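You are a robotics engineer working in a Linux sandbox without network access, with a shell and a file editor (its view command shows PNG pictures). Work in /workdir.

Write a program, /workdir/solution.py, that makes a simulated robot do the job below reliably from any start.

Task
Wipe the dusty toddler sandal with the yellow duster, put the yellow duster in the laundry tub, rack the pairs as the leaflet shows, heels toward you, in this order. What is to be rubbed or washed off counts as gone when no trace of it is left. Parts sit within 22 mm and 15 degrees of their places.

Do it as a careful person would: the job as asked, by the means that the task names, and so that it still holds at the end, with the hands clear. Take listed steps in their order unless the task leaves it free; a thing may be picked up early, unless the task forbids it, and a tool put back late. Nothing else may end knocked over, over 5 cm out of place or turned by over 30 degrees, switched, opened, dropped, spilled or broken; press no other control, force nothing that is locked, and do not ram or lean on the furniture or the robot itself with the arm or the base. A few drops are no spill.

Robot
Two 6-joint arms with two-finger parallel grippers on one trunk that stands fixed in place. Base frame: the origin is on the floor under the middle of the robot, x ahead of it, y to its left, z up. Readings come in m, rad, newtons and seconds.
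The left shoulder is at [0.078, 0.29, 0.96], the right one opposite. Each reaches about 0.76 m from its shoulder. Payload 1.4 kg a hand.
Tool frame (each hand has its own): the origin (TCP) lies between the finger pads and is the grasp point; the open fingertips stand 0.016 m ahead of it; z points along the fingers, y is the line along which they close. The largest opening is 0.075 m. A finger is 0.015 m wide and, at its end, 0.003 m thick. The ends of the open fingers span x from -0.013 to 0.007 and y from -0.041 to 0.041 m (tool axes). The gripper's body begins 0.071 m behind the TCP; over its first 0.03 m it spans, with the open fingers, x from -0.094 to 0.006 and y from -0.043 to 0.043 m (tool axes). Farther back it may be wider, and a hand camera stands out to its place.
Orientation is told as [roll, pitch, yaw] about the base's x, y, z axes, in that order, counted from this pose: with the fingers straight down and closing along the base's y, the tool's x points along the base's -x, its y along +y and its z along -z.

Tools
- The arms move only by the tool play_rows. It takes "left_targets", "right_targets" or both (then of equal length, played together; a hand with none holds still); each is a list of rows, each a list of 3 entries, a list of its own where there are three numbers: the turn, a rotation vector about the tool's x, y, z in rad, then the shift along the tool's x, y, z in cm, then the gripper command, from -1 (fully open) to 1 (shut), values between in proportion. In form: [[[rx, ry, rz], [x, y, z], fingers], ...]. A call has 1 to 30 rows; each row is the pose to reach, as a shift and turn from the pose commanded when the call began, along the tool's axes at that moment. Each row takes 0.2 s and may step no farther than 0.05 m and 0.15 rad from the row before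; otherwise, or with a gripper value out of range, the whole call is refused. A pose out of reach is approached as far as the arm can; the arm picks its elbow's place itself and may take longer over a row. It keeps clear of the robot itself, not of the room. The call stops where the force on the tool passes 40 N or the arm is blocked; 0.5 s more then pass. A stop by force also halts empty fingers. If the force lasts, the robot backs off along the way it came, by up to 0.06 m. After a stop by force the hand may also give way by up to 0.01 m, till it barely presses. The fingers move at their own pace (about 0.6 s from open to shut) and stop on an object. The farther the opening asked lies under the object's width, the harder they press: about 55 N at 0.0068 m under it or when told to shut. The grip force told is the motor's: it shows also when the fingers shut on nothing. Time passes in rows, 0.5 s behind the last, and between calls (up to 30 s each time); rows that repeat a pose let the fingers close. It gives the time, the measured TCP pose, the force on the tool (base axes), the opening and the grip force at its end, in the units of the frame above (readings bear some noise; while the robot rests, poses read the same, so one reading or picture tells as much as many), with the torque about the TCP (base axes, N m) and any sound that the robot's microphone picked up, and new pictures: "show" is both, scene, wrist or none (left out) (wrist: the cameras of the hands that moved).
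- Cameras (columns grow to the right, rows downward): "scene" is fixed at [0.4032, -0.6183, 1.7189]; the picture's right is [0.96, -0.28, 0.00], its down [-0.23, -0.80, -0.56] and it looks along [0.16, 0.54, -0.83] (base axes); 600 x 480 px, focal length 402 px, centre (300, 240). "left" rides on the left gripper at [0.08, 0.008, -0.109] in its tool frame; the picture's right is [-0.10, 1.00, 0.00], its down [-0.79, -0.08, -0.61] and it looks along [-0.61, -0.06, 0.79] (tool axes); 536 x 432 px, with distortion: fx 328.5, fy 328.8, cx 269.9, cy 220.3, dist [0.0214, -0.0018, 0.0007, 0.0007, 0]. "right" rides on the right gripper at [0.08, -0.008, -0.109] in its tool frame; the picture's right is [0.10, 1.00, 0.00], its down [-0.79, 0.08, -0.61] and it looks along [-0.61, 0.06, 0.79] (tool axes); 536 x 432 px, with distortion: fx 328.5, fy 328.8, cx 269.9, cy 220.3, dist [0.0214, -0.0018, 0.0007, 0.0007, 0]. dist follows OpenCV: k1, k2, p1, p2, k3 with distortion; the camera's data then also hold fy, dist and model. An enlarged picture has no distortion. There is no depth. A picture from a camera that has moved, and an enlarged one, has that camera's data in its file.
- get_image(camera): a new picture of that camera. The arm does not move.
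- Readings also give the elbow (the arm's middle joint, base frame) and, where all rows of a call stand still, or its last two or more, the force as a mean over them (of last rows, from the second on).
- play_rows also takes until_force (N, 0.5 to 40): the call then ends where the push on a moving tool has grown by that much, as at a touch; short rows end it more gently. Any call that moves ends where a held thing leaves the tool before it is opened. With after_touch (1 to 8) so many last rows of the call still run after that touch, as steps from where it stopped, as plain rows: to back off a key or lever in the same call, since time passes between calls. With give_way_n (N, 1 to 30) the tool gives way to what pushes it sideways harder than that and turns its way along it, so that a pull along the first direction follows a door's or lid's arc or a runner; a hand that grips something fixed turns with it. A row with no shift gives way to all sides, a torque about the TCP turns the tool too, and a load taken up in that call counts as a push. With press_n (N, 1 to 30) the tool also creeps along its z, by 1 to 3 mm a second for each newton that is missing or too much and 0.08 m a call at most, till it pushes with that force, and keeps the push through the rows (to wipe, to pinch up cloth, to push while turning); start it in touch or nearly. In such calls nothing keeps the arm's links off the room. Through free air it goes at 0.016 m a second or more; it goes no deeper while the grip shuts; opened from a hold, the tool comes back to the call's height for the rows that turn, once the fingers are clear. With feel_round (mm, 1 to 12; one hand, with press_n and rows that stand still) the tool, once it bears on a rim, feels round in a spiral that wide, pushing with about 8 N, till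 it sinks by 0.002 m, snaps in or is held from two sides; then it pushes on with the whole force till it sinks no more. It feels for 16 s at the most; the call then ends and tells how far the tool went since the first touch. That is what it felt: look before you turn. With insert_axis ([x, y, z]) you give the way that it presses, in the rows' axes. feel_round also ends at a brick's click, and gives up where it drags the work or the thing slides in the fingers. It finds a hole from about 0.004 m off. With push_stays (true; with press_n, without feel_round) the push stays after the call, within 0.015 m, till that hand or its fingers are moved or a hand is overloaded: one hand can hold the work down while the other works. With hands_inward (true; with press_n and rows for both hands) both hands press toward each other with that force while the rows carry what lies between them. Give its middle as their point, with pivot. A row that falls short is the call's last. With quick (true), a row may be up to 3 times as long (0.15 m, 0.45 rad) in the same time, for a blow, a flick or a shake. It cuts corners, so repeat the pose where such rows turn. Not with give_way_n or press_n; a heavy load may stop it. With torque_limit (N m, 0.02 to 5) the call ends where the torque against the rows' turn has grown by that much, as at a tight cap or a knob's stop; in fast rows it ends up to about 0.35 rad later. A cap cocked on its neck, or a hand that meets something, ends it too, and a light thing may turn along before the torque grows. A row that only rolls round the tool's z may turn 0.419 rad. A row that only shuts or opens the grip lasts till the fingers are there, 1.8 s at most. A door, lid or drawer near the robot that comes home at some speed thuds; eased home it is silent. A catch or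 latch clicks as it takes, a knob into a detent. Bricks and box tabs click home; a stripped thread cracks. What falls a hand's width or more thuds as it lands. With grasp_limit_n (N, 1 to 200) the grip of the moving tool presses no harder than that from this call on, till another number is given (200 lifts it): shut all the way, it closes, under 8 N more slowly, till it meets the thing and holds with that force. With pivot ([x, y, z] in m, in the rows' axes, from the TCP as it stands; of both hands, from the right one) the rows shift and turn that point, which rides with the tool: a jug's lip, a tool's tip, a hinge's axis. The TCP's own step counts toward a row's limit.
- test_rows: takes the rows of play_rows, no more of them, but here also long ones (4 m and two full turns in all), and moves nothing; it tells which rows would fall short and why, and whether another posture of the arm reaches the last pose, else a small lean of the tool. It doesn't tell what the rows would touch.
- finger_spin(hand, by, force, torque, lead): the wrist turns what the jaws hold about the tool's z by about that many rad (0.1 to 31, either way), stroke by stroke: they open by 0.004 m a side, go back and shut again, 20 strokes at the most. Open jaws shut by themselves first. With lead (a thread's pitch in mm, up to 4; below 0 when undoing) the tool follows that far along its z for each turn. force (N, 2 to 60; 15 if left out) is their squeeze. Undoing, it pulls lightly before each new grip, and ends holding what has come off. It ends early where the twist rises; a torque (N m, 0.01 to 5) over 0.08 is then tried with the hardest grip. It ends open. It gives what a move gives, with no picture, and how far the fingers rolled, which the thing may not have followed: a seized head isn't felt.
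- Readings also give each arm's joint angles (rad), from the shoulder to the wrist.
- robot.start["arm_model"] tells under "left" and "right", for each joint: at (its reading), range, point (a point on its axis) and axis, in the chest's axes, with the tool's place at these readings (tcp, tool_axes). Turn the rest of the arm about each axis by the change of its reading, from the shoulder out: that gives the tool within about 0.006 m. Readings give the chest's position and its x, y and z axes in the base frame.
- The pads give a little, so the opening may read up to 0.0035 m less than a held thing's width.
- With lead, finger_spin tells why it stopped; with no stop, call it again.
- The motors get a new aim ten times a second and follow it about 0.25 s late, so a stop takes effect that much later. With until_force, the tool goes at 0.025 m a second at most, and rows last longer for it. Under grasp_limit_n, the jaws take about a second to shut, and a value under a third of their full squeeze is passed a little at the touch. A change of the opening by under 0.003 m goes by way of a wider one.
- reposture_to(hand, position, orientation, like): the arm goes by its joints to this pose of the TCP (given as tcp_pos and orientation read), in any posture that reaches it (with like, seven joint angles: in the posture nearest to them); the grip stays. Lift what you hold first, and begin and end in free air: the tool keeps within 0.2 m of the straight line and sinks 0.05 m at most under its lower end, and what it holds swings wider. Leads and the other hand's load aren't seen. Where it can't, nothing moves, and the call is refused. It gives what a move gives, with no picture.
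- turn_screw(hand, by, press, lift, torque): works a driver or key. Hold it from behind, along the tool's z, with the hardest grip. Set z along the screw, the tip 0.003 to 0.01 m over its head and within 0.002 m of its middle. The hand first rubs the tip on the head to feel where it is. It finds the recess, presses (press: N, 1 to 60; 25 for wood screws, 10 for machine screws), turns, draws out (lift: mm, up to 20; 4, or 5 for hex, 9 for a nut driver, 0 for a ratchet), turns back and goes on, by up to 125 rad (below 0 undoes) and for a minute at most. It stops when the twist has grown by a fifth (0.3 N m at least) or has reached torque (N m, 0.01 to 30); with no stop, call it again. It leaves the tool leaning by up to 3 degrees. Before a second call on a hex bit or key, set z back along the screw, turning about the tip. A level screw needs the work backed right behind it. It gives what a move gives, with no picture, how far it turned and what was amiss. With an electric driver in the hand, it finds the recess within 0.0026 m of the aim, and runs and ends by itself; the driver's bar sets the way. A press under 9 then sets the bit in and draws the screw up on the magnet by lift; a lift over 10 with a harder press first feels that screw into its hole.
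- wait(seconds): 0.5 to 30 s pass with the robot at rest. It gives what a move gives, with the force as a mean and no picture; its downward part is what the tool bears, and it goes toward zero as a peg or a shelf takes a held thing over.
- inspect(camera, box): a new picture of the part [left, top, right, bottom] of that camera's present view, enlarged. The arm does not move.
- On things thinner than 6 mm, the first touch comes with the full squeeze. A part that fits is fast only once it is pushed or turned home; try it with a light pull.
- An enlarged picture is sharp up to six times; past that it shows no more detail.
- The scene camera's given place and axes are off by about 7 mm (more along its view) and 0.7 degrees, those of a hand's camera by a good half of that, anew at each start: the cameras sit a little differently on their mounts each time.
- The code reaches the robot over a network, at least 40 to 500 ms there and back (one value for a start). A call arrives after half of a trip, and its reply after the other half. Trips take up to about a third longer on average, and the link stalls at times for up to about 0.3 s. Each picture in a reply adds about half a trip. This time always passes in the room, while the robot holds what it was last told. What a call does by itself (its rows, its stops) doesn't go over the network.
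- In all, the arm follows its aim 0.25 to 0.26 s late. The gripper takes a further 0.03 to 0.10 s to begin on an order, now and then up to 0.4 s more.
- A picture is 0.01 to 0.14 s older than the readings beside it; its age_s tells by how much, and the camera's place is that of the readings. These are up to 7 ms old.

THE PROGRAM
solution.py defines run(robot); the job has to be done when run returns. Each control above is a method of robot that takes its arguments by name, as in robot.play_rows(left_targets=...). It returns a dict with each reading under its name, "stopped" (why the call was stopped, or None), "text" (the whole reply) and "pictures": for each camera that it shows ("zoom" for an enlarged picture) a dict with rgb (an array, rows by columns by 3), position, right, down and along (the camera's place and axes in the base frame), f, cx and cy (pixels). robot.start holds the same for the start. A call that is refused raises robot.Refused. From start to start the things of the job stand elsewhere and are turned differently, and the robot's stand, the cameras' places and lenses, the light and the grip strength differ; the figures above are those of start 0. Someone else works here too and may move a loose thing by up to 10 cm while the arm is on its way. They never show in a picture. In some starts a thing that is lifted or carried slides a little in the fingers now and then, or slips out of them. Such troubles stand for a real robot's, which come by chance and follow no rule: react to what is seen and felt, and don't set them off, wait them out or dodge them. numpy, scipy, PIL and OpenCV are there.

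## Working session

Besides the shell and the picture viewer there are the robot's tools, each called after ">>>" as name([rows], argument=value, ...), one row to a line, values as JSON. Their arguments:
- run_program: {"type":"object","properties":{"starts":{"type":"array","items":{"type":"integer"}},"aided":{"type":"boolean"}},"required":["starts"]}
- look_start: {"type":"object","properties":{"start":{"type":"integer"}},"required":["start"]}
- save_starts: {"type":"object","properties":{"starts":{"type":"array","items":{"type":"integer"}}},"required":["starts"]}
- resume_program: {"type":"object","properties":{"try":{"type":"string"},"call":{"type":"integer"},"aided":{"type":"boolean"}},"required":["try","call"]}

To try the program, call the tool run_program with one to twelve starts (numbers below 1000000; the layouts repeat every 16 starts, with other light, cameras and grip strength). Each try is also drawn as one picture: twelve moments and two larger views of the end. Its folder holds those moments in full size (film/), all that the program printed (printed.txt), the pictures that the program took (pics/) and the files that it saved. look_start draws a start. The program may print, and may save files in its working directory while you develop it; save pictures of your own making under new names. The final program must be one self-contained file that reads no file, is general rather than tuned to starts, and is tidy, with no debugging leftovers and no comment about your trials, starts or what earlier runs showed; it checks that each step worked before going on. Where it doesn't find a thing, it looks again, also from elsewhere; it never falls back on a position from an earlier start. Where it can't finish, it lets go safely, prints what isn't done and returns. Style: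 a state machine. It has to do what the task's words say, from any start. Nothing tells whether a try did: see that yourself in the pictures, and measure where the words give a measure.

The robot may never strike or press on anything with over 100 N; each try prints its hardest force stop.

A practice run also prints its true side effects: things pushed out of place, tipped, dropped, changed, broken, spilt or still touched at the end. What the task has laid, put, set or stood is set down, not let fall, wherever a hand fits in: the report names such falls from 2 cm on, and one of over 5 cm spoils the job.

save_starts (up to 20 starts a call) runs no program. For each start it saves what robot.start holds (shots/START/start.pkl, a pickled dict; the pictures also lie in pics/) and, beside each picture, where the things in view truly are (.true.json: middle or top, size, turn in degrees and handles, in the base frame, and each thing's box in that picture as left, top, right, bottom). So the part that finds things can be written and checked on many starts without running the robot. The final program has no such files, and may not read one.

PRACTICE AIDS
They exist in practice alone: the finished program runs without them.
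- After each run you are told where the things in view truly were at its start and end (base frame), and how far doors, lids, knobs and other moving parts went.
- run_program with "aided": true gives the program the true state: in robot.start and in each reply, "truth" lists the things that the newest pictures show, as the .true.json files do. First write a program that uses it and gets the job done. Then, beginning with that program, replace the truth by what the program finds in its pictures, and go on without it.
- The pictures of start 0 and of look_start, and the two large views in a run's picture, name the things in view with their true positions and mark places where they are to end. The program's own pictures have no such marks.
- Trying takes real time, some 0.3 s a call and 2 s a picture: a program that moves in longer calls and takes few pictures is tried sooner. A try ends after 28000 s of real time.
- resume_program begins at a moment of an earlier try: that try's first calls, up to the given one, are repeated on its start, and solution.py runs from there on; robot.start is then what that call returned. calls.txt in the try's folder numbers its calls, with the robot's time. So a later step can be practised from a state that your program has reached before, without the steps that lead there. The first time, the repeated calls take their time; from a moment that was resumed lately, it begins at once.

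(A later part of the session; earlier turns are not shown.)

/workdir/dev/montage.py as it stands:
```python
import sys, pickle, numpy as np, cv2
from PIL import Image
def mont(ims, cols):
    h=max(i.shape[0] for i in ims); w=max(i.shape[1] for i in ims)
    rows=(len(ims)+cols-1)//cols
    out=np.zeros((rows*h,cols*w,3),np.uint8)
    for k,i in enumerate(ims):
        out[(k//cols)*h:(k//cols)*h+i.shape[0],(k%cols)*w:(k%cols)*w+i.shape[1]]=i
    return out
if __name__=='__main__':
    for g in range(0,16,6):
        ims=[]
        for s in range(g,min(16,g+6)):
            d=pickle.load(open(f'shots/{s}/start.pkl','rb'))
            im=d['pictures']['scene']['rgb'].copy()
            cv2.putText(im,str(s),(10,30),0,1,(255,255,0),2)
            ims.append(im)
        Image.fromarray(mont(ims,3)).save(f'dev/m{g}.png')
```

View /workdir/dev/m0.png

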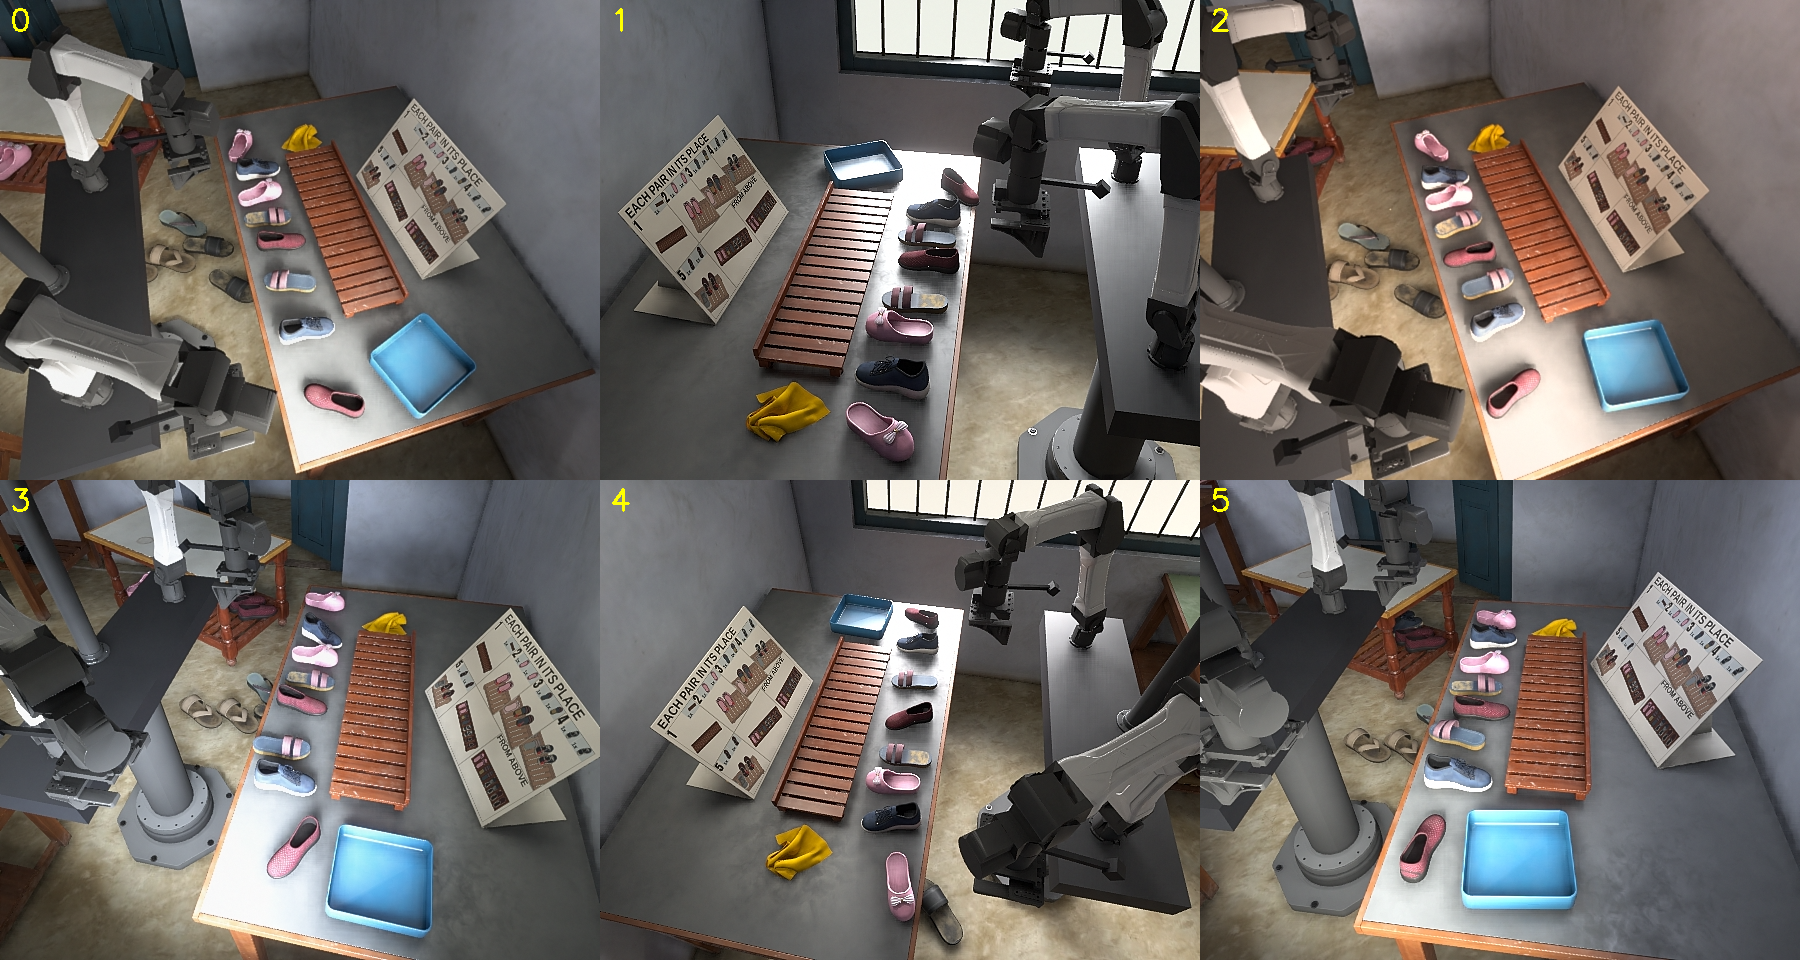

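View /workdir/dev/m6.png

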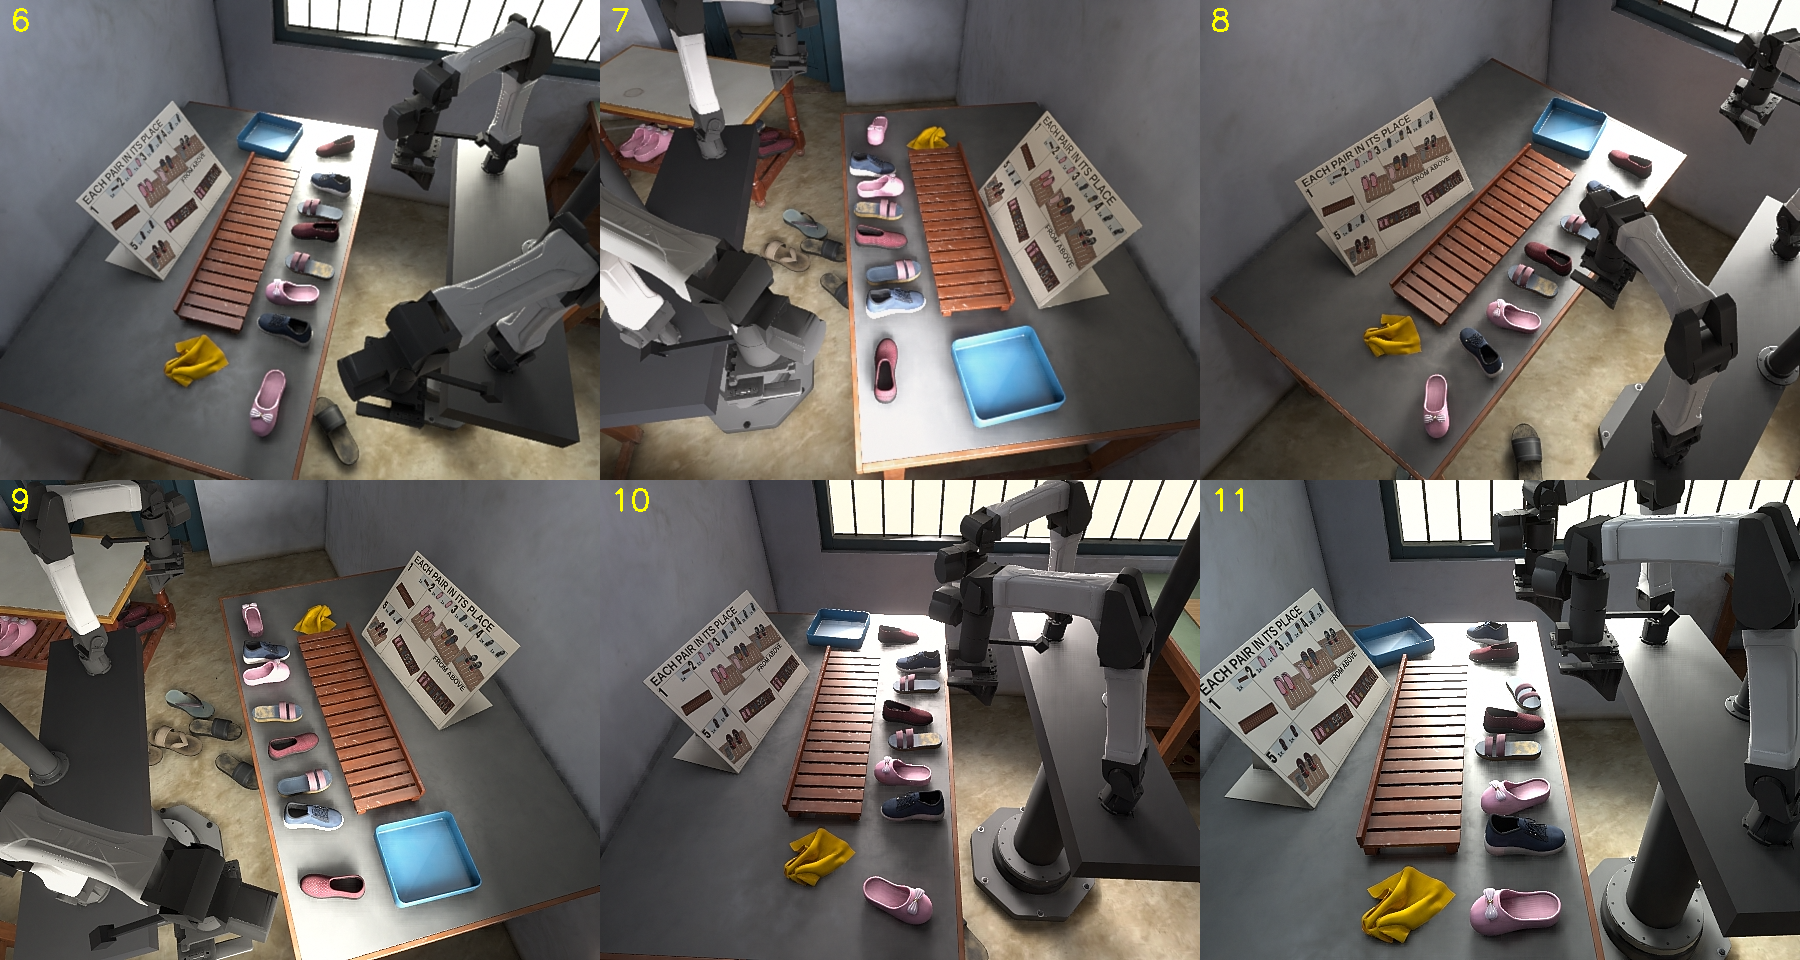

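View /workdir/dev/m12.png

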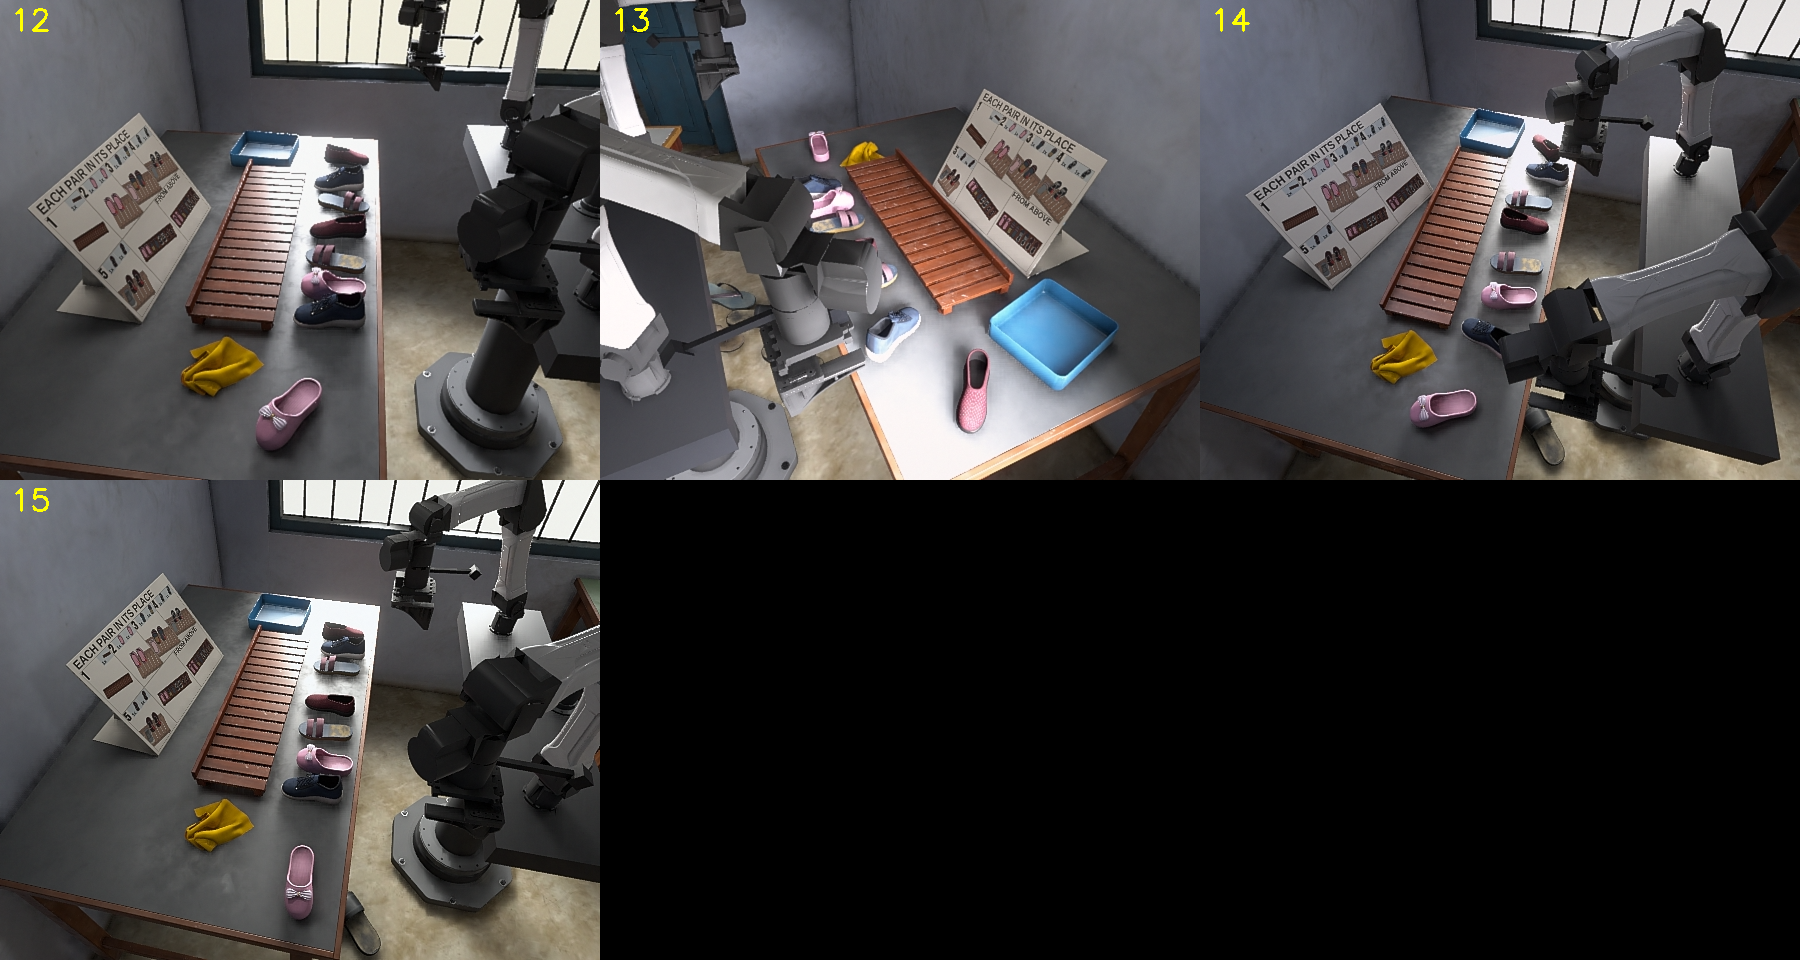

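```bash
cd /workdir; cat > solution.py <<'EOF'
import numpy as np, pickle
def run(robot):
    cam=robot.start['pictures']['scene']
    def px(p):
        d=np.array(p)-cam['position']; z=d@cam['along']
        return np.array([cam['cx']+cam['f']*(d@cam['right'])/z, cam['cy']+cam['f']*(d@cam['down'])/z])
    for box in ([90,90,280,280],[180,160,280,240],[120,190,220,270],[105,130,205,210],[170,110,270,190]):
        r=robot.inspect(camera='scene',box=box)
        print({k:(v if k!='rgb' else v.shape) for k,v in r['pictures']['zoom'].items()}, r['text'])
    for t in robot.start['truth']:
        print(t)
        c=px(t.get('centre') or t.get('top'))
        r=robot.inspect(camera='scene',box=[int(c[0]-50),int(c[1]-40),int(c[0]+50),int(c[1]+40)])
EOF
```

```text
(no output)
```

>>> run_program(starts=[8], aided=true)

```text
start 8: the program ran to its end; ended at 3 s after 15 calls; force stops 0; side effects: none; picture: runs/003_start8/film.png
truly, at the start (base frame, m): yellow duster middle [0.732, 0.449, 0.751]; dusty toddler sandal middle [0.535, 0.102, 0.763], turned -82.0 degrees; tub top [0.76, -0.406, 0.744], turned -79.0 degrees; toddler clog middle [0.512, 0.219, 0.765], turned -70.0 degrees; toddler clog middle [0.519, 0.503, 0.765], turned 40.0 degrees; toddler sandal middle [0.517, -0.116, 0.763], turned -88.0 degrees; toddler trainer middle [0.53, -0.243, 0.775], turned -108.0 degrees; toddler trainer middle [0.524, 0.337, 0.775], turned -106.0 degrees; toddler slip-on middle [0.541, -0.403, 0.767], turned -90.0 degrees; toddler slip-on middle [0.545, 0.019, 0.767], turned -90.0 degrees
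truly, at the end (base frame, m): yellow duster middle [0.732, 0.449, 0.751]; dusty toddler sandal middle [0.535, 0.102, 0.763], turned -82.0 degrees; tub top [0.76, -0.406, 0.744], turned -79.0 degrees; toddler clog middle [0.512, 0.219, 0.765], turned -70.0 degrees; toddler clog middle [0.519, 0.503, 0.765], turned 40.0 degrees; toddler sandal middle [0.517, -0.116, 0.763], turned -88.0 degrees; toddler trainer middle [0.53, -0.243, 0.775], turned -108.0 degrees; toddler trainer middle [0.524, 0.337, 0.775], turned -106.0 degrees; toddler slip-on middle [0.541, -0.403, 0.767], turned -90.0 degrees; toddler slip-on middle [0.545, 0.019, 0.767], turned -90.0 degrees
ong': array([ 0.3385, -0.4446, -0.8293]), 'f': 3388.6, 'cx': 720.0, 'cy': 480.0, 'age_s': 0.096, 'rgb': (480, 600, 3)} 6.00 times; it has an f, cx and cy of its own
{'position': array([0.1437, 0.7258, 2.0453]), 'right': array([-0.7956, -0.6058,  0.    ]), 'down': array([-0.5024,  0.6598, -0.5588]), 'along': array([ 0.3385, -0.4446, -0.8293]), 'f': 3388.6, 'cx': 1080.0, 'cy': 300.0, 'age_s': 0.107, 'rgb': (480, 600, 3)} 6.00 times; it has an f, cx and cy of its own
{'position': array([0.1437, 0.7258, 2.0453]), 'right': array([-0.7956, -0.6058,  0.    ]), 'down': array([-0.5024,  0.6598, -0.5588]), 'along': array([ 0.3385, -0.4446, -0.8293]), 'f': 3388.6, 'cx': 1170.0, 'cy': 660.0, 'age_s': 0.094, 'rgb': (480, 600, 3)} 6.00 times; it has an f, cx and cy of its own
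{'position': array([0.1437, 0.7258, 2.0453]), 'right': array([-0.7956, -0.6058,  0.    ]), 'down': array([-0.5024,  0.6598, -0.5588]), 'along': array([ 0.3385, -0.4446, -0.8293]), 'f': 3388.6, 'cx': 780.0, 'cy': 780.0, 'age_s': 0.114, 'rgb': (480, 600, 3)} 6.00 times; it has an f, cx and cy of its own
{'name': 'yellow duster', 'centre': [0.732, 0.449, 0.751], 'corners': [[0.716, 0.501, 0.745], [0.641, 0.423, 0.741], [0.72, 0.372, 0.748], [0.787, 0.409, 0.742]], 'top_z': 0.773}
{'name': 'dusty toddler sandal', 'centre': [0.535, 0.102, 0.763], 'size': [0.056, 0.144, 0.046], 'yaw': -82.0, 'tilt': 0, 'foot_top_z': [0.74, 0.786]}
{'name': 'tub', 'top': [0.76, -0.406, 0.744], 'size': [0.169, 0.184], 'yaw': -79.0}
{'name': 'toddler clog', 'centre': [0.512, 0.219, 0.765], 'size': [0.055, 0.14, 0.051], 'yaw': -70.0, 'tilt': 0, 'foot_top_z': [0.74, 0.791]}
{'name': 'toddler clog', 'centre': [0.519, 0.503, 0.765], 'size': [0.055, 0.14, 0.051], 'yaw': 40.0, 'tilt': 0, 'foot_top_z': [0.74, 0.791]}
{'name': 'toddler sandal', 'centre': [0.517, -0.116, 0.763], 'size': [0.056, 0.144, 0.046], 'yaw': -88.0, 'tilt': 0, 'foot_top_z': [0.74, 0.786]}
{'name': 'toddler trainer', 'centre': [0.53, -0.243, 0.775], 'size': [0.053, 0.147, 0.07], 'yaw': -108.0, 'tilt': 0, 'foot_top_z': [0.74, 0.81]}
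{'name': 'toddler trainer', 'centre': [0.524, 0.337, 0.775], 'size': [0.053, 0.147, 0.07], 'yaw': -106.0, 'tilt': 0, 'foot_top_z': [0.74, 0.81]}
{'name': 'toddler slip-on', 'centre': [0.541, -0.403, 0.767], 'size': [0.05, 0.144, 0.054], 'yaw': -90.0, 'tilt': 0, 'foot_top_z': [0.74, 0.794]}
{'name': 'toddler slip-on', 'centre': [0.545, 0.019, 0.767], 'size': [0.05, 0.144, 0.054], 'yaw': -90.0, 'tilt': 0, 'foot_top_z': [0.74, 0.794]}
```

```bash
cd /workdir; ls runs/003_start8 runs/003_start8/pics; cat runs/003_start8/calls.txt; python3 - <<'EOF'
import sys; sys.path.insert(0,'dev')
from montage import mont
import glob, numpy as np
from PIL import Image
fs=sorted(glob.glob('runs/003_start8/pics/*zoom*.png'))
ims=[np.array(Image.open(f).convert('RGB')) for f in fs]
Image.fromarray(mont(ims[:5],3)).save('dev/a.png')
Image.fromarray(mont(ims[5:14],3)).save('dev/b.png')
EOF
```

```text
runs/003_start8:
calls.txt
film
film.png
pics
printed.txt
solution.py

runs/003_start8/pics:
000_left.json
000_left.png
000_right.json
000_right.png
000_scene.json
000_scene.png
001_zoom.json
001_zoom.png
002_zoom.json
002_zoom.png
003_zoom.json
003_zoom.png
004_zoom.json
004_zoom.png
005_zoom.json
005_zoom.png
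006_zoom.json
006_zoom.png
007_zoom.json
007_zoom.png
008_zoom.json
008_zoom.png
009_zoom.json
009_zoom.png
010_zoom.json
010_zoom.png
011_zoom.json
011_zoom.png
012_zoom.json
012_zoom.png
013_zoom.json
013_zoom.png
014_zoom.json
014_zoom.png
015_zoom.json
015_zoom.png
1 0.1 s inspect
2 0.3 s inspect
3 0.5 s inspect
4 0.8 s inspect
5 1.0 s inspect
6 1.2 s inspect
7 1.4 s inspect
8 1.6 s inspect
9 1.8 s inspect
10 2.0 s inspect
11 2.2 s inspect
12 2.4 s inspect
13 2.6 s inspect
14 2.9 s inspect
15 3.1 s inspect
```

View /workdir/dev/a.png

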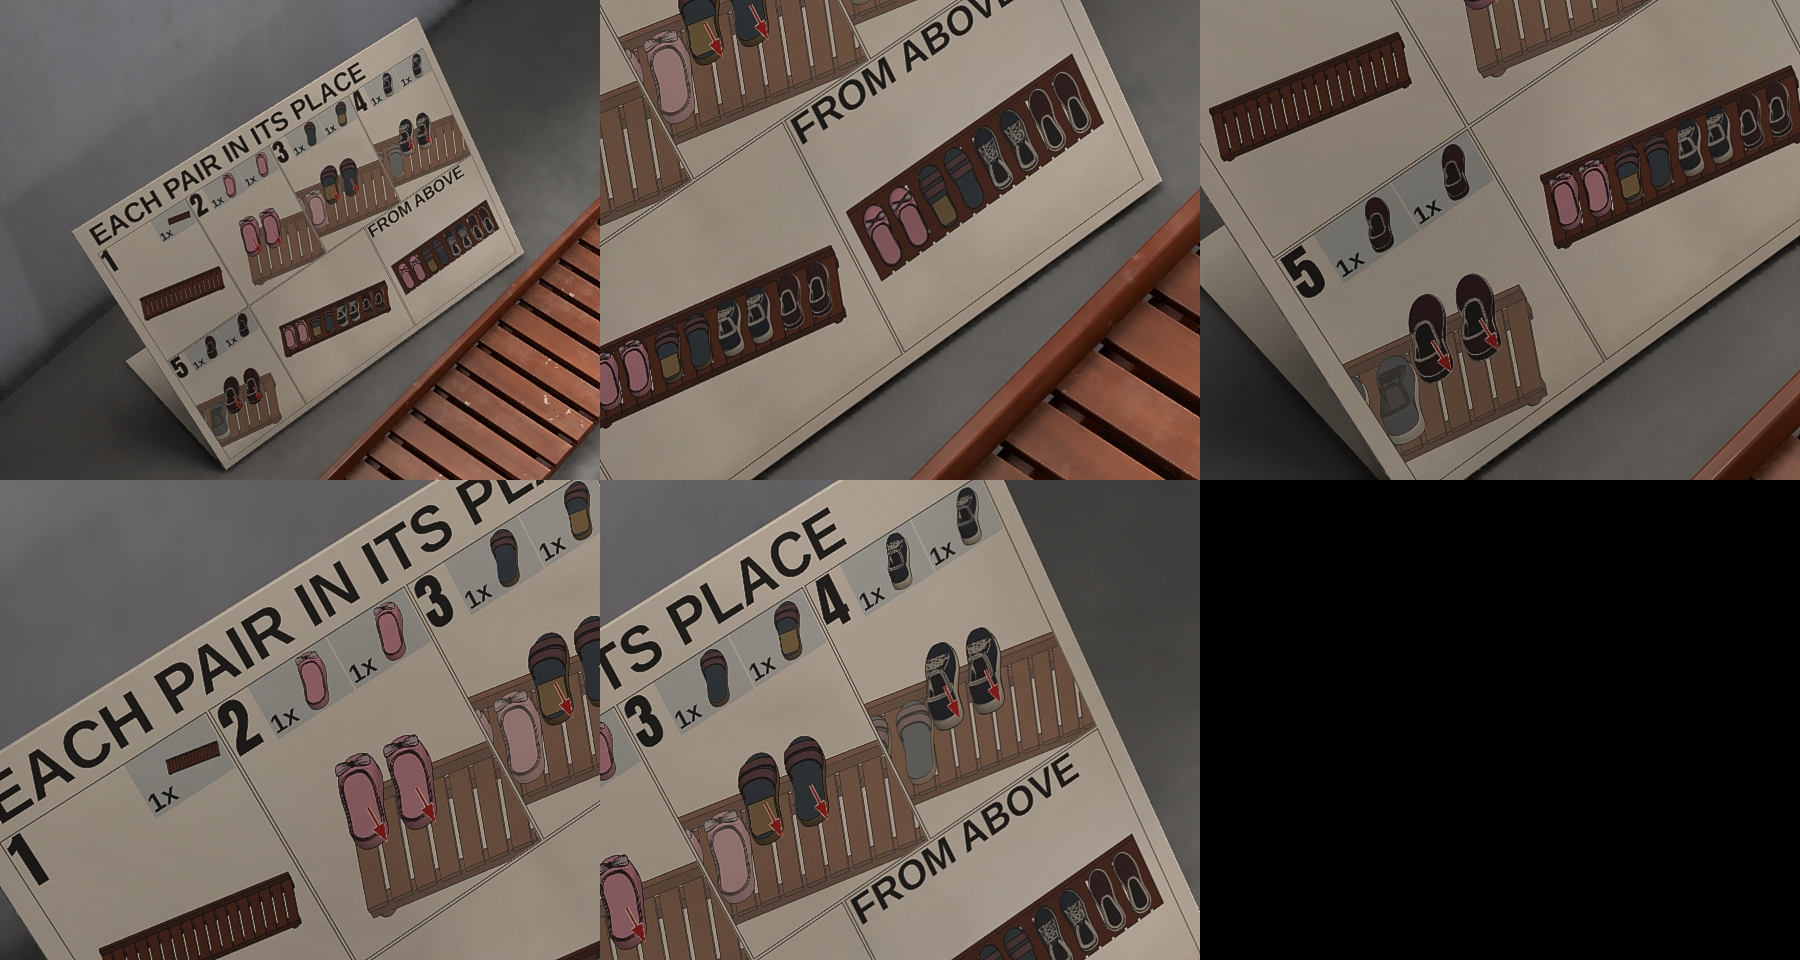

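View /workdir/dev/b.png

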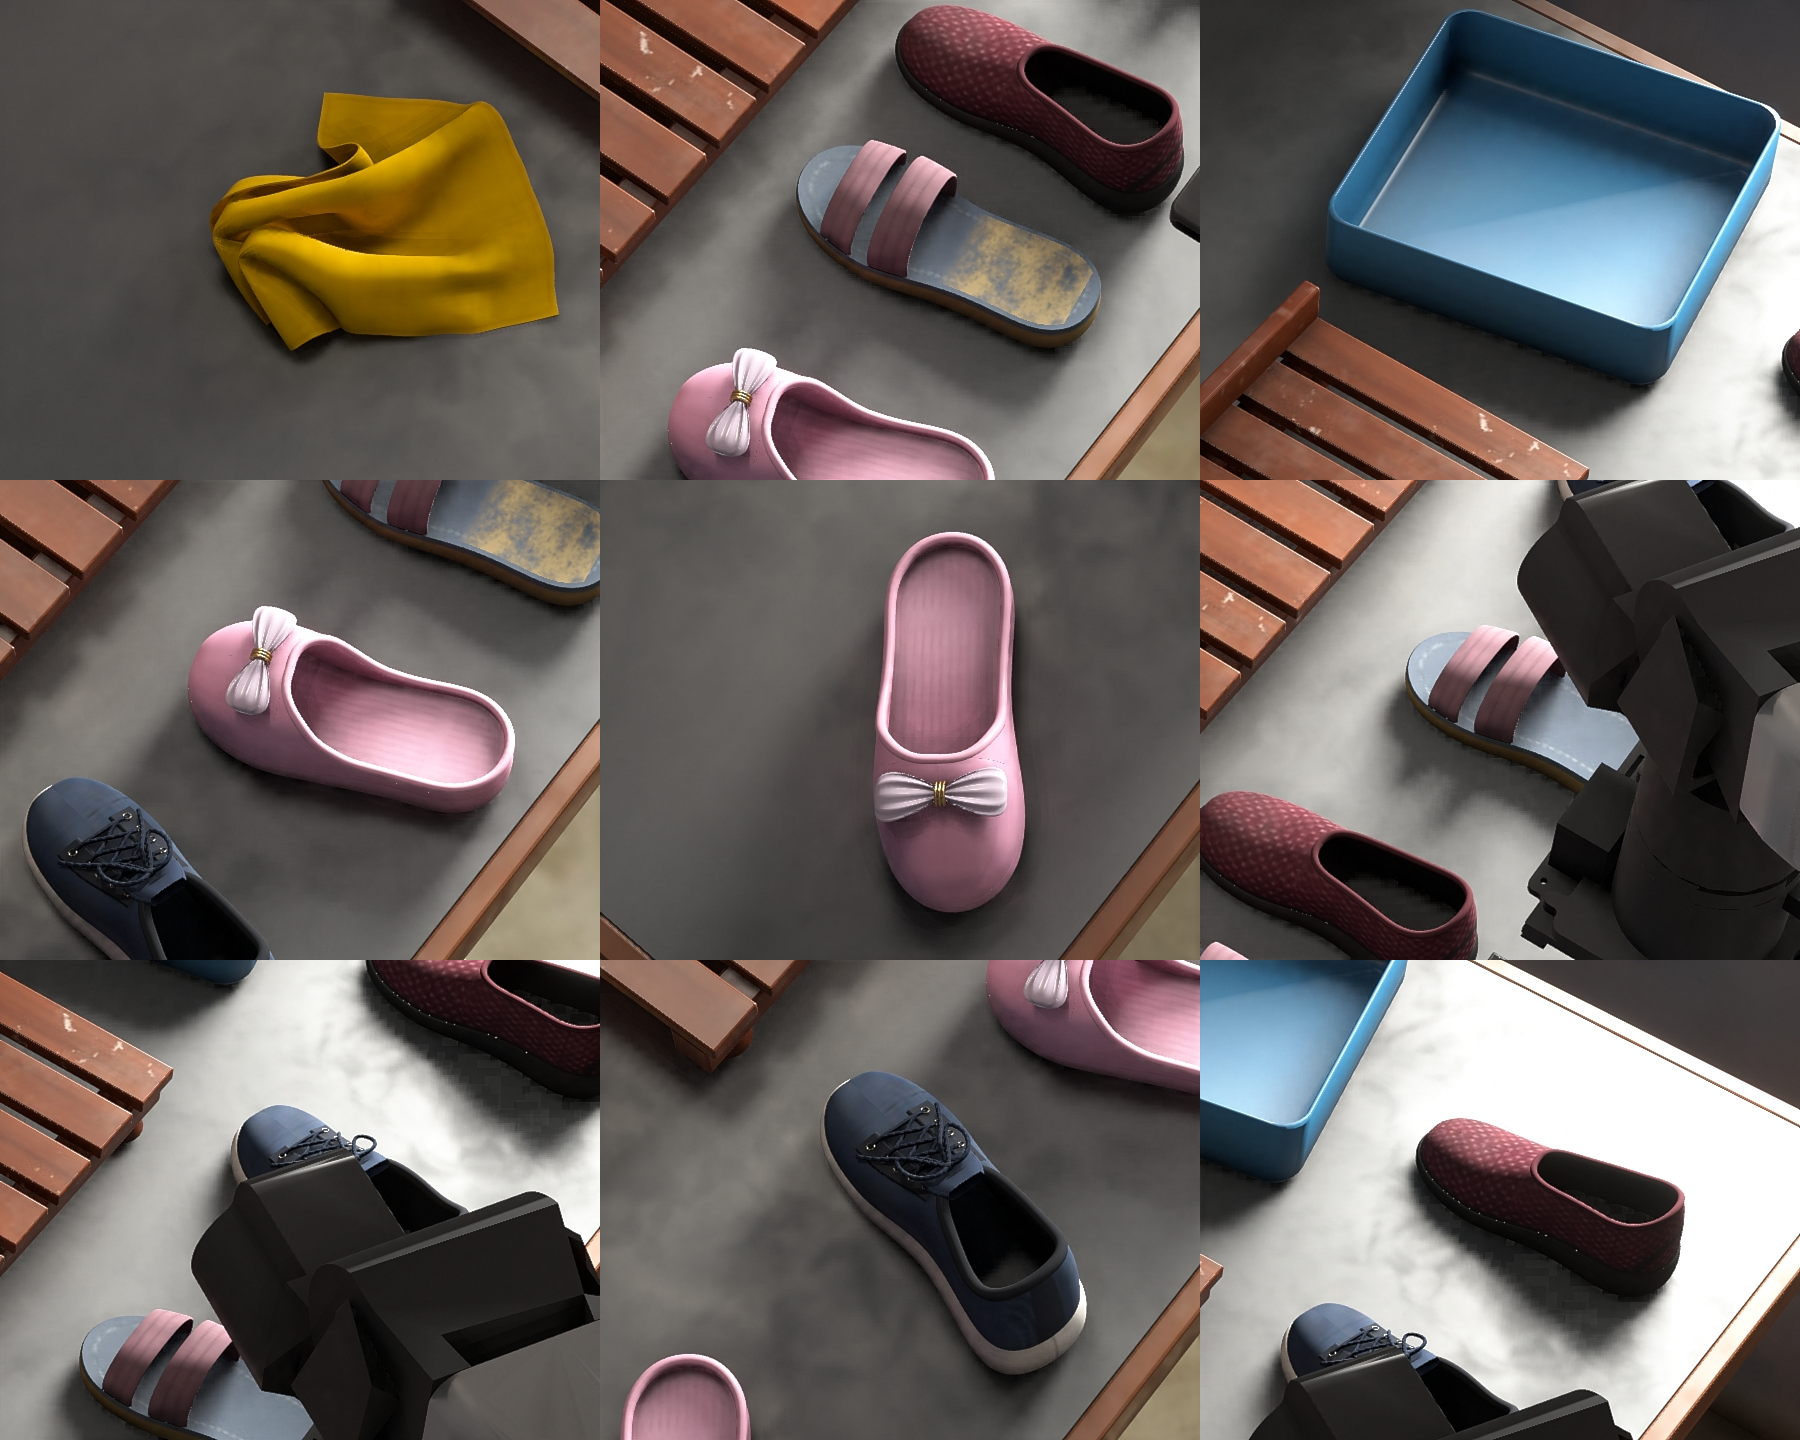

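View /workdir/runs/003_start8/film.png

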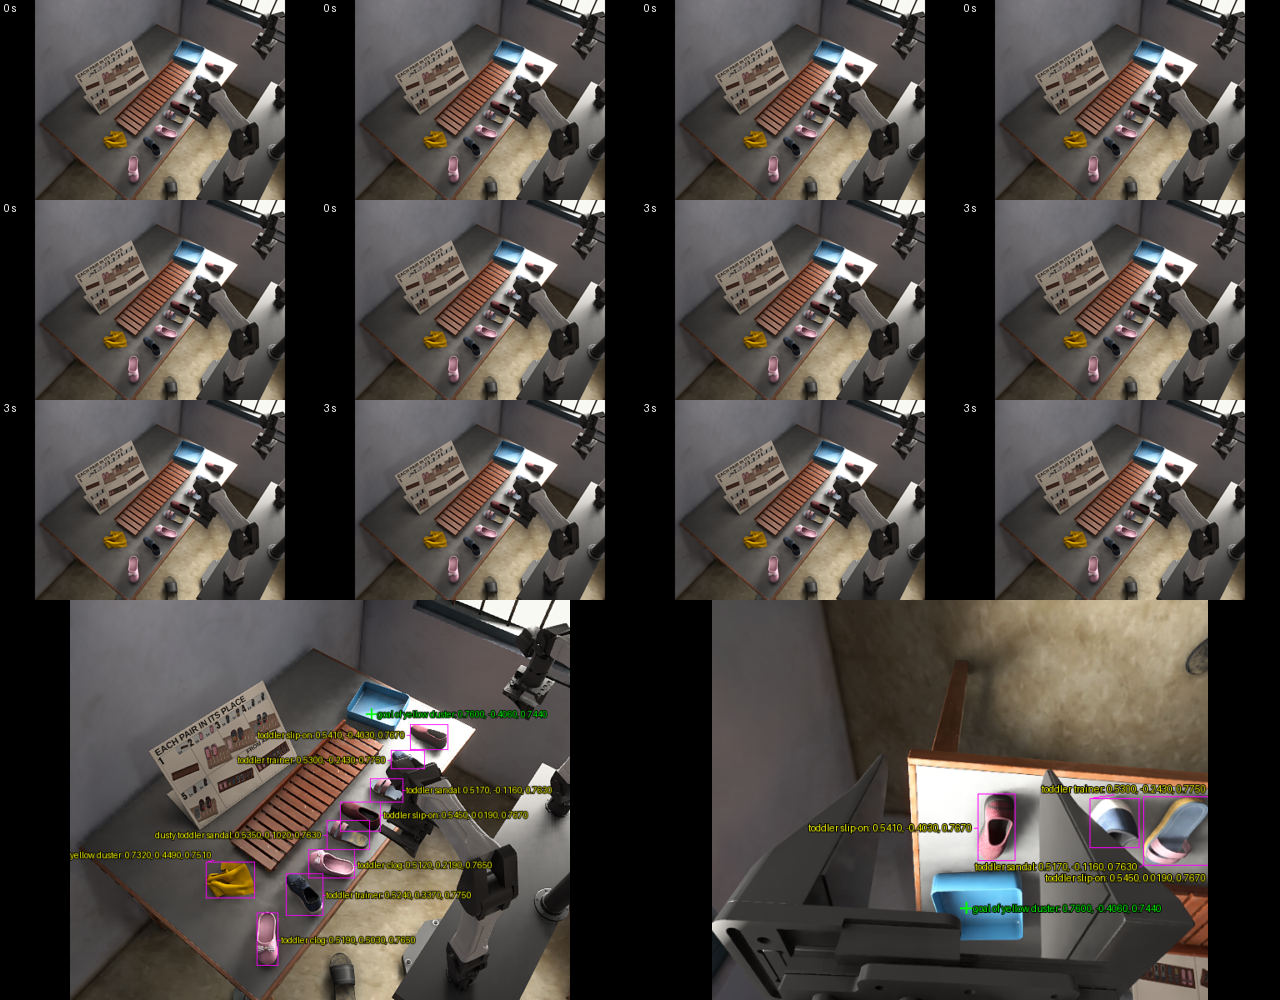

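```bash
cd /workdir; python3 - <<'EOF'
import cv2, numpy as np
from PIL import Image
im=np.array(Image.open('runs/003_start8/pics/002_zoom.png').convert('RGB'))
big=cv2.resize(im[30:300,230:520],None,fx=4,fy=4,interpolation=cv2.INTER_CUBIC)
src=np.float32([[246.5,211.5],[472.5,54],[503,123],[281.5,280]])
dst=np.float32([[100,100],[1600,100],[1600,530],[100,530]])
H=cv2.getPerspectiveTransform(src,dst)
o=cv2.warpPerspective(im,H,(1700,630),flags=cv2.INTER_CUBIC)
o=(255*(o/255.)**0.6).astype(np.uint8)
Image.fromarray(o).save('dev/a.png')
EOF
cat > dev/kin.py <<'EOF'
import numpy as np, pickle
from scipy.spatial.transform import Rotation as Rot
def rv(v): return Rot.from_rotvec(v).as_matrix()
DOWN=np.diag([-1.,1,-1])
class Kin:
    def __init__(s,m,chest=(0,0,0.96)):
        idx=[0,1,3,4,5,6]
        s.at=np.array(m['at'])[idx]; s.rng=np.array(m['range'])[idx]
        s.pt=np.array(m['point'])[idx]+chest; s.ax=np.array(m['axis'])[idx]
        s.ax/=np.linalg.norm(s.ax,axis=1)[:,None]
        s.p0=np.array(m['tcp'])+chest; s.R0=np.array(m['tool_axes']).T
    def fk(s,q):
        R=np.eye(3); t=np.zeros(3); A=[];P=[]
        for i in range(6):
            A.append(R@s.ax[i]); P.append(R@s.pt[i]+t)
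            Ri=rv(s.ax[i]*(q[i]-s.at[i]))
            t=R@(s.pt[i]-Ri@s.pt[i])+t; R=R@Ri
        return R@s.p0+t,R@s.R0,np.array(A),np.array(P)
    def ik(s,p,R,q=None):
        q=s.at.copy() if q is None else q.copy()
        for k in range(60):
            pp,RR,A,P=s.fk(q)
            e=np.r_[p-pp,0.2*Rot.from_matrix(R@RR.T).as_rotvec()]
            if np.linalg.norm(e)<1e-4: break
            J=np.vstack([np.cross(A,pp-P).T,0.2*A.T])
            d=J.T@np.linalg.solve(J@J.T+1e-4*np.eye(6),e)
            d*=min(1,0.4/np.abs(d).max())
            q=np.clip(q+d,s.rng[:,0]+0.02,s.rng[:,1]-0.02)
        return q,np.linalg.norm(e)
def ori(yaw,tilt,roll=0):
    return rv([0,0,np.radians(yaw)])@rv([0,-np.radians(tilt),0])@rv([np.radians(roll),0,0])@DOWN
if __name__=='__main__':
    d=pickle.load(open('shots/0/start.pkl','rb'))
    for s in (2,4):
        e=pickle.load(open(f'shots/{s}/start.pkl','rb'))
        for h in('left','right'):
            K=Kin(d['arm_model'][h]); print(K.fk(np.array(e[h+'_joint angles'])[[0,1,3,4,5,6]])[0],e[h+'_tcp_pos'])
    K=Kin(d['arm_model']['left'])
    print('min tilt, yaw 0, z .805; rows x, cols y')
    ys=np.arange(0.5,-0.21,-0.05); print('    ',ys.round(2))
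    for x in (0.45,0.5,0.55,0.6,0.64,0.66,0.68,0.70,0.72,0.75):
        row=[]
        for y in ys:
            ok=None
            for t in range(0,91,3):
                q,e=K.ik(np.array([x,y,0.805]),ori(0,t))
                if e<1e-3 and q[2]>0.25: ok=t;break
            row.append(ok)
        print(x,row)
EOF
python3 dev/kin.py
```

```text
[0.25433338 0.47212215 0.98093252] [0.2542, 0.472, 0.9809]
[ 0.26959578 -0.45215724  1.02879982] [0.2696, -0.4519, 1.0282]
[0.25725559 0.47105145 0.98115147] [0.2574, 0.471, 0.9811]
[ 0.31009375 -0.12094739  1.00417154] [0.3104, -0.1206, 1.0043]
min tilt, yaw 0, z .805; rows x, cols y
     [ 0.5   0.45  0.4   0.35  0.3   0.25  0.2   0.15  0.1   0.05  0.   -0.05
 -0.1  -0.15 -0.2 ]
0.45 [0, 0, 0, 0, 0, 0, 0, 0, 0, 0, 0, 9, 21, 36, 54]
0.5 [0, 0, 0, 0, 0, 0, 0, 0, 0, 6, 12, 21, 33, 48, 63]
0.55 [12, 9, 6, 3, 3, 3, 6, 9, 12, 18, 24, 33, 45, 57, 78]
0.6 [24, 21, 18, 15, 15, 15, 18, 21, 24, 30, 36, 45, 57, 72, None]
0.64 [33, 30, 27, 24, 24, 24, 27, 30, 33, 39, 45, 54, 66, None, None]
0.66 [39, 33, 30, 30, 27, 30, 30, 33, 39, 42, 51, 60, 75, None, None]
0.68 [42, 39, 36, 33, 33, 33, 36, 39, 42, 48, 57, 66, None, None, None]
0.7 [48, 42, 39, 39, 39, 39, 39, 42, 48, 54, 63, 75, None, None, None]
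0.72 [54, 48, 45, 45, 42, 45, 45, 48, 54, 60, 69, None, None, None, None]
0.75 [63, 57, 54, 51, 51, 51, 54, 57, 63, 72, None, None, None, None, None]
```

View /workdir/dev/a.png

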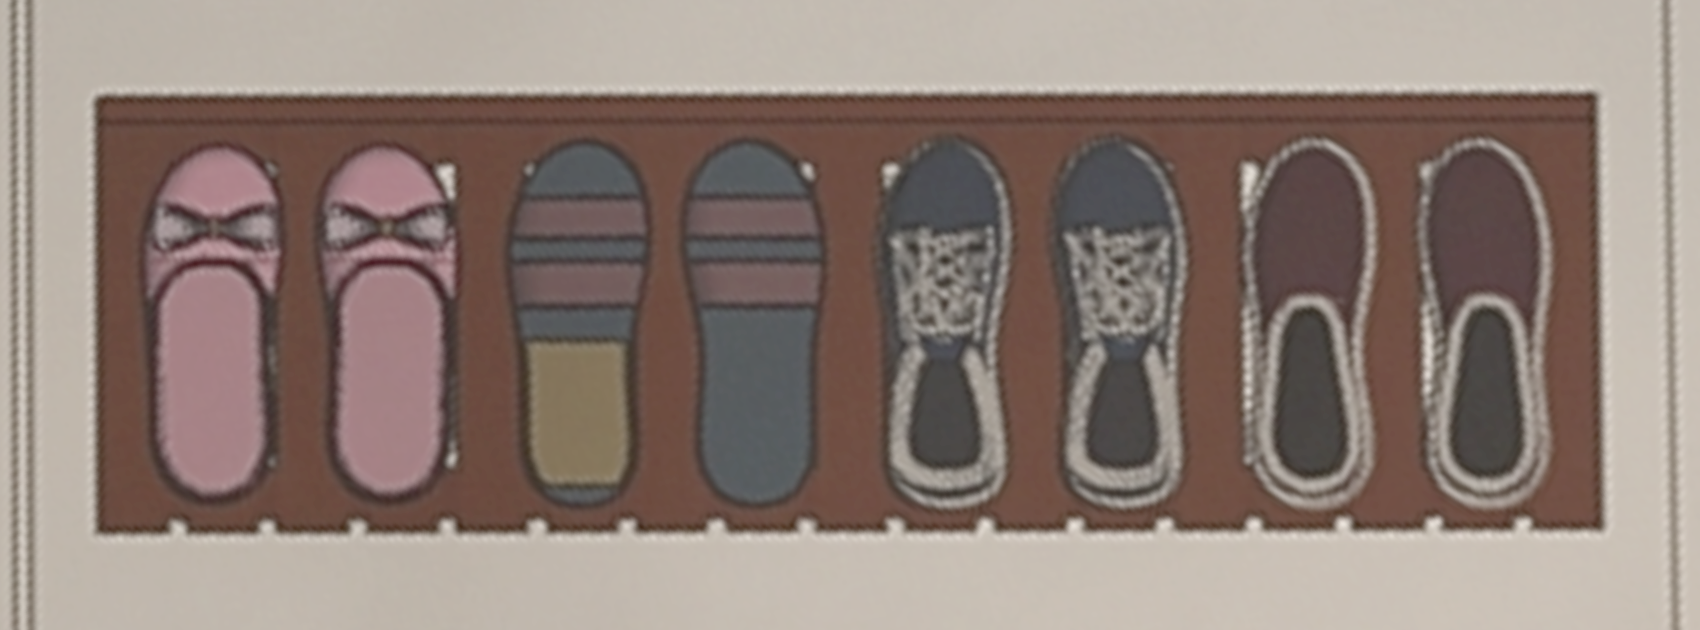

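```bash
cd /workdir
cat > dev/lib0.py <<'EOF'
import numpy as np, pickle, time, cv2
from scipy.spatial.transform import Rotation as Rot
np.set_printoptions(precision=4, suppress=True, linewidth=200)
def rv(v): return Rot.from_rotvec(np.asarray(v,float)).as_matrix()
def lg(R): return Rot.from_matrix(R).as_rotvec()
DOWN=np.diag([-1.,1,-1])
def ori(yaw,tilt,roll=0):
    return rv([0,0,np.radians(yaw)])@rv([0,-np.radians(tilt),0])@rv([np.radians(roll),0,0])@DOWN
def readR(o): return Rot.from_euler('xyz',o).as_matrix()@DOWN
class Arm:
    def __init__(s,robot,h):
        s.r=robot; s.h=h; s.take(robot.start); s.cp=s.p.copy(); s.cR=s.R.copy(); s.g=-1
    def take(s,d):
        s.d=d; s.p=np.array(d[s.h+'_tcp_pos']); s.R=readR(d[s.h+'_orientation']); s.f=np.array(d[s.h+'_wrist_force']); s.w=d[s.h+'_gripper_width']
    def play(s,poses,log='',**kw):
        for k in range(0,len(poses),30):
            ch=poses[k:k+30]
            rows=[[lg(s.cR.T@R).tolist(),(100*s.cR.T@(p-s.cp)).tolist(),float(g)] for p,R,g in ch]
            kk=dict(kw)
            if k+30<len(poses): kk.pop('show',None)
            d=s.r.play_rows(**{s.h+'_targets':rows},**kk)
            s.take(d); s.cp,s.cR,s.g=ch[-1]; s.cp=np.array(s.cp)
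            print(f"{log} {s.h} t={d['time_s']:.1f} cmd {s.cp} err {1000*(s.p-s.cp)} rot {np.degrees(lg(s.R@s.cR.T))} f {s.f} w {s.w} gf {d[s.h+'_gripper_force']} stop {d['stopped']}")
            if d['stopped']:
                print(d['text']); s.cp=s.p.copy(); s.cR=s.R.copy(); break
        return d
    def line(s,p,R=None,g=None,step=0.04,frm=None):
        p=np.array(p,float); p0,R0=frm or (s.cp,s.cR)
        R=R0 if R is None else R; g=s.g if g is None else g
        w=lg(R@R0.T); n=int(np.ceil(max(np.linalg.norm(p-p0)/step,np.linalg.norm(w)/(step*3.3),1)))
        return [(p0+(p-p0)*k/n,rv(w*k/n)@R0,g) for k in range(1,n+1)]
    def go(s,p,R=None,g=None,step=0.04,hold=1,log='',**kw):
        P=s.line(p,R,g,step); P+=[P[-1]]*hold
        return s.play(P,log,**kw)
def px(cam,p):
    d=np.array(p)-cam['position']; z=d@cam['along']
    return np.stack([cam['cx']+cam['f']*(d@cam['right'])/z, cam['cy']+cam['f']*(d@cam['down'])/z],-1)
EOF
cat > dev/e1.py <<'EOF'
def run(robot):
    A={h:Arm(robot,h) for h in('left','right')}
    out=[]
    T=[t for t in robot.start['truth'] if 'toddler' in t['name'] and 'rack' not in t['name']]
    T.sort(key=lambda t:-abs(t['centre'][1]))
    for t in T:
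        c=np.array(t['centre']); h='left' if c[1]>0 else 'right'; a=A[h]
        t0=time.time()
        d=a.go([c[0]-0.07,c[1],0.93],ori(0,-12),hold=2,log=t['name'],show='wrist')
        cam=d['pictures'][h]; u=px(cam,c)
        z=robot.inspect(camera=h,box=[int(u[0]-150),max(0,int(u[1]-120)),int(u[0]+150),max(0,int(u[1]-120))+240])
        print('real',time.time()-t0)
        out.append((t,d,z))
        if abs(c[1])<0.06: a.go([0.3,0.3 if h=='left' else -0.3,0.95],ori(0,0))
    print(d['text'])
    pickle.dump(out,open('e1.pkl','wb'))
EOF
cat dev/lib0.py dev/e1.py > solution.py
```

```text
(no output)
```

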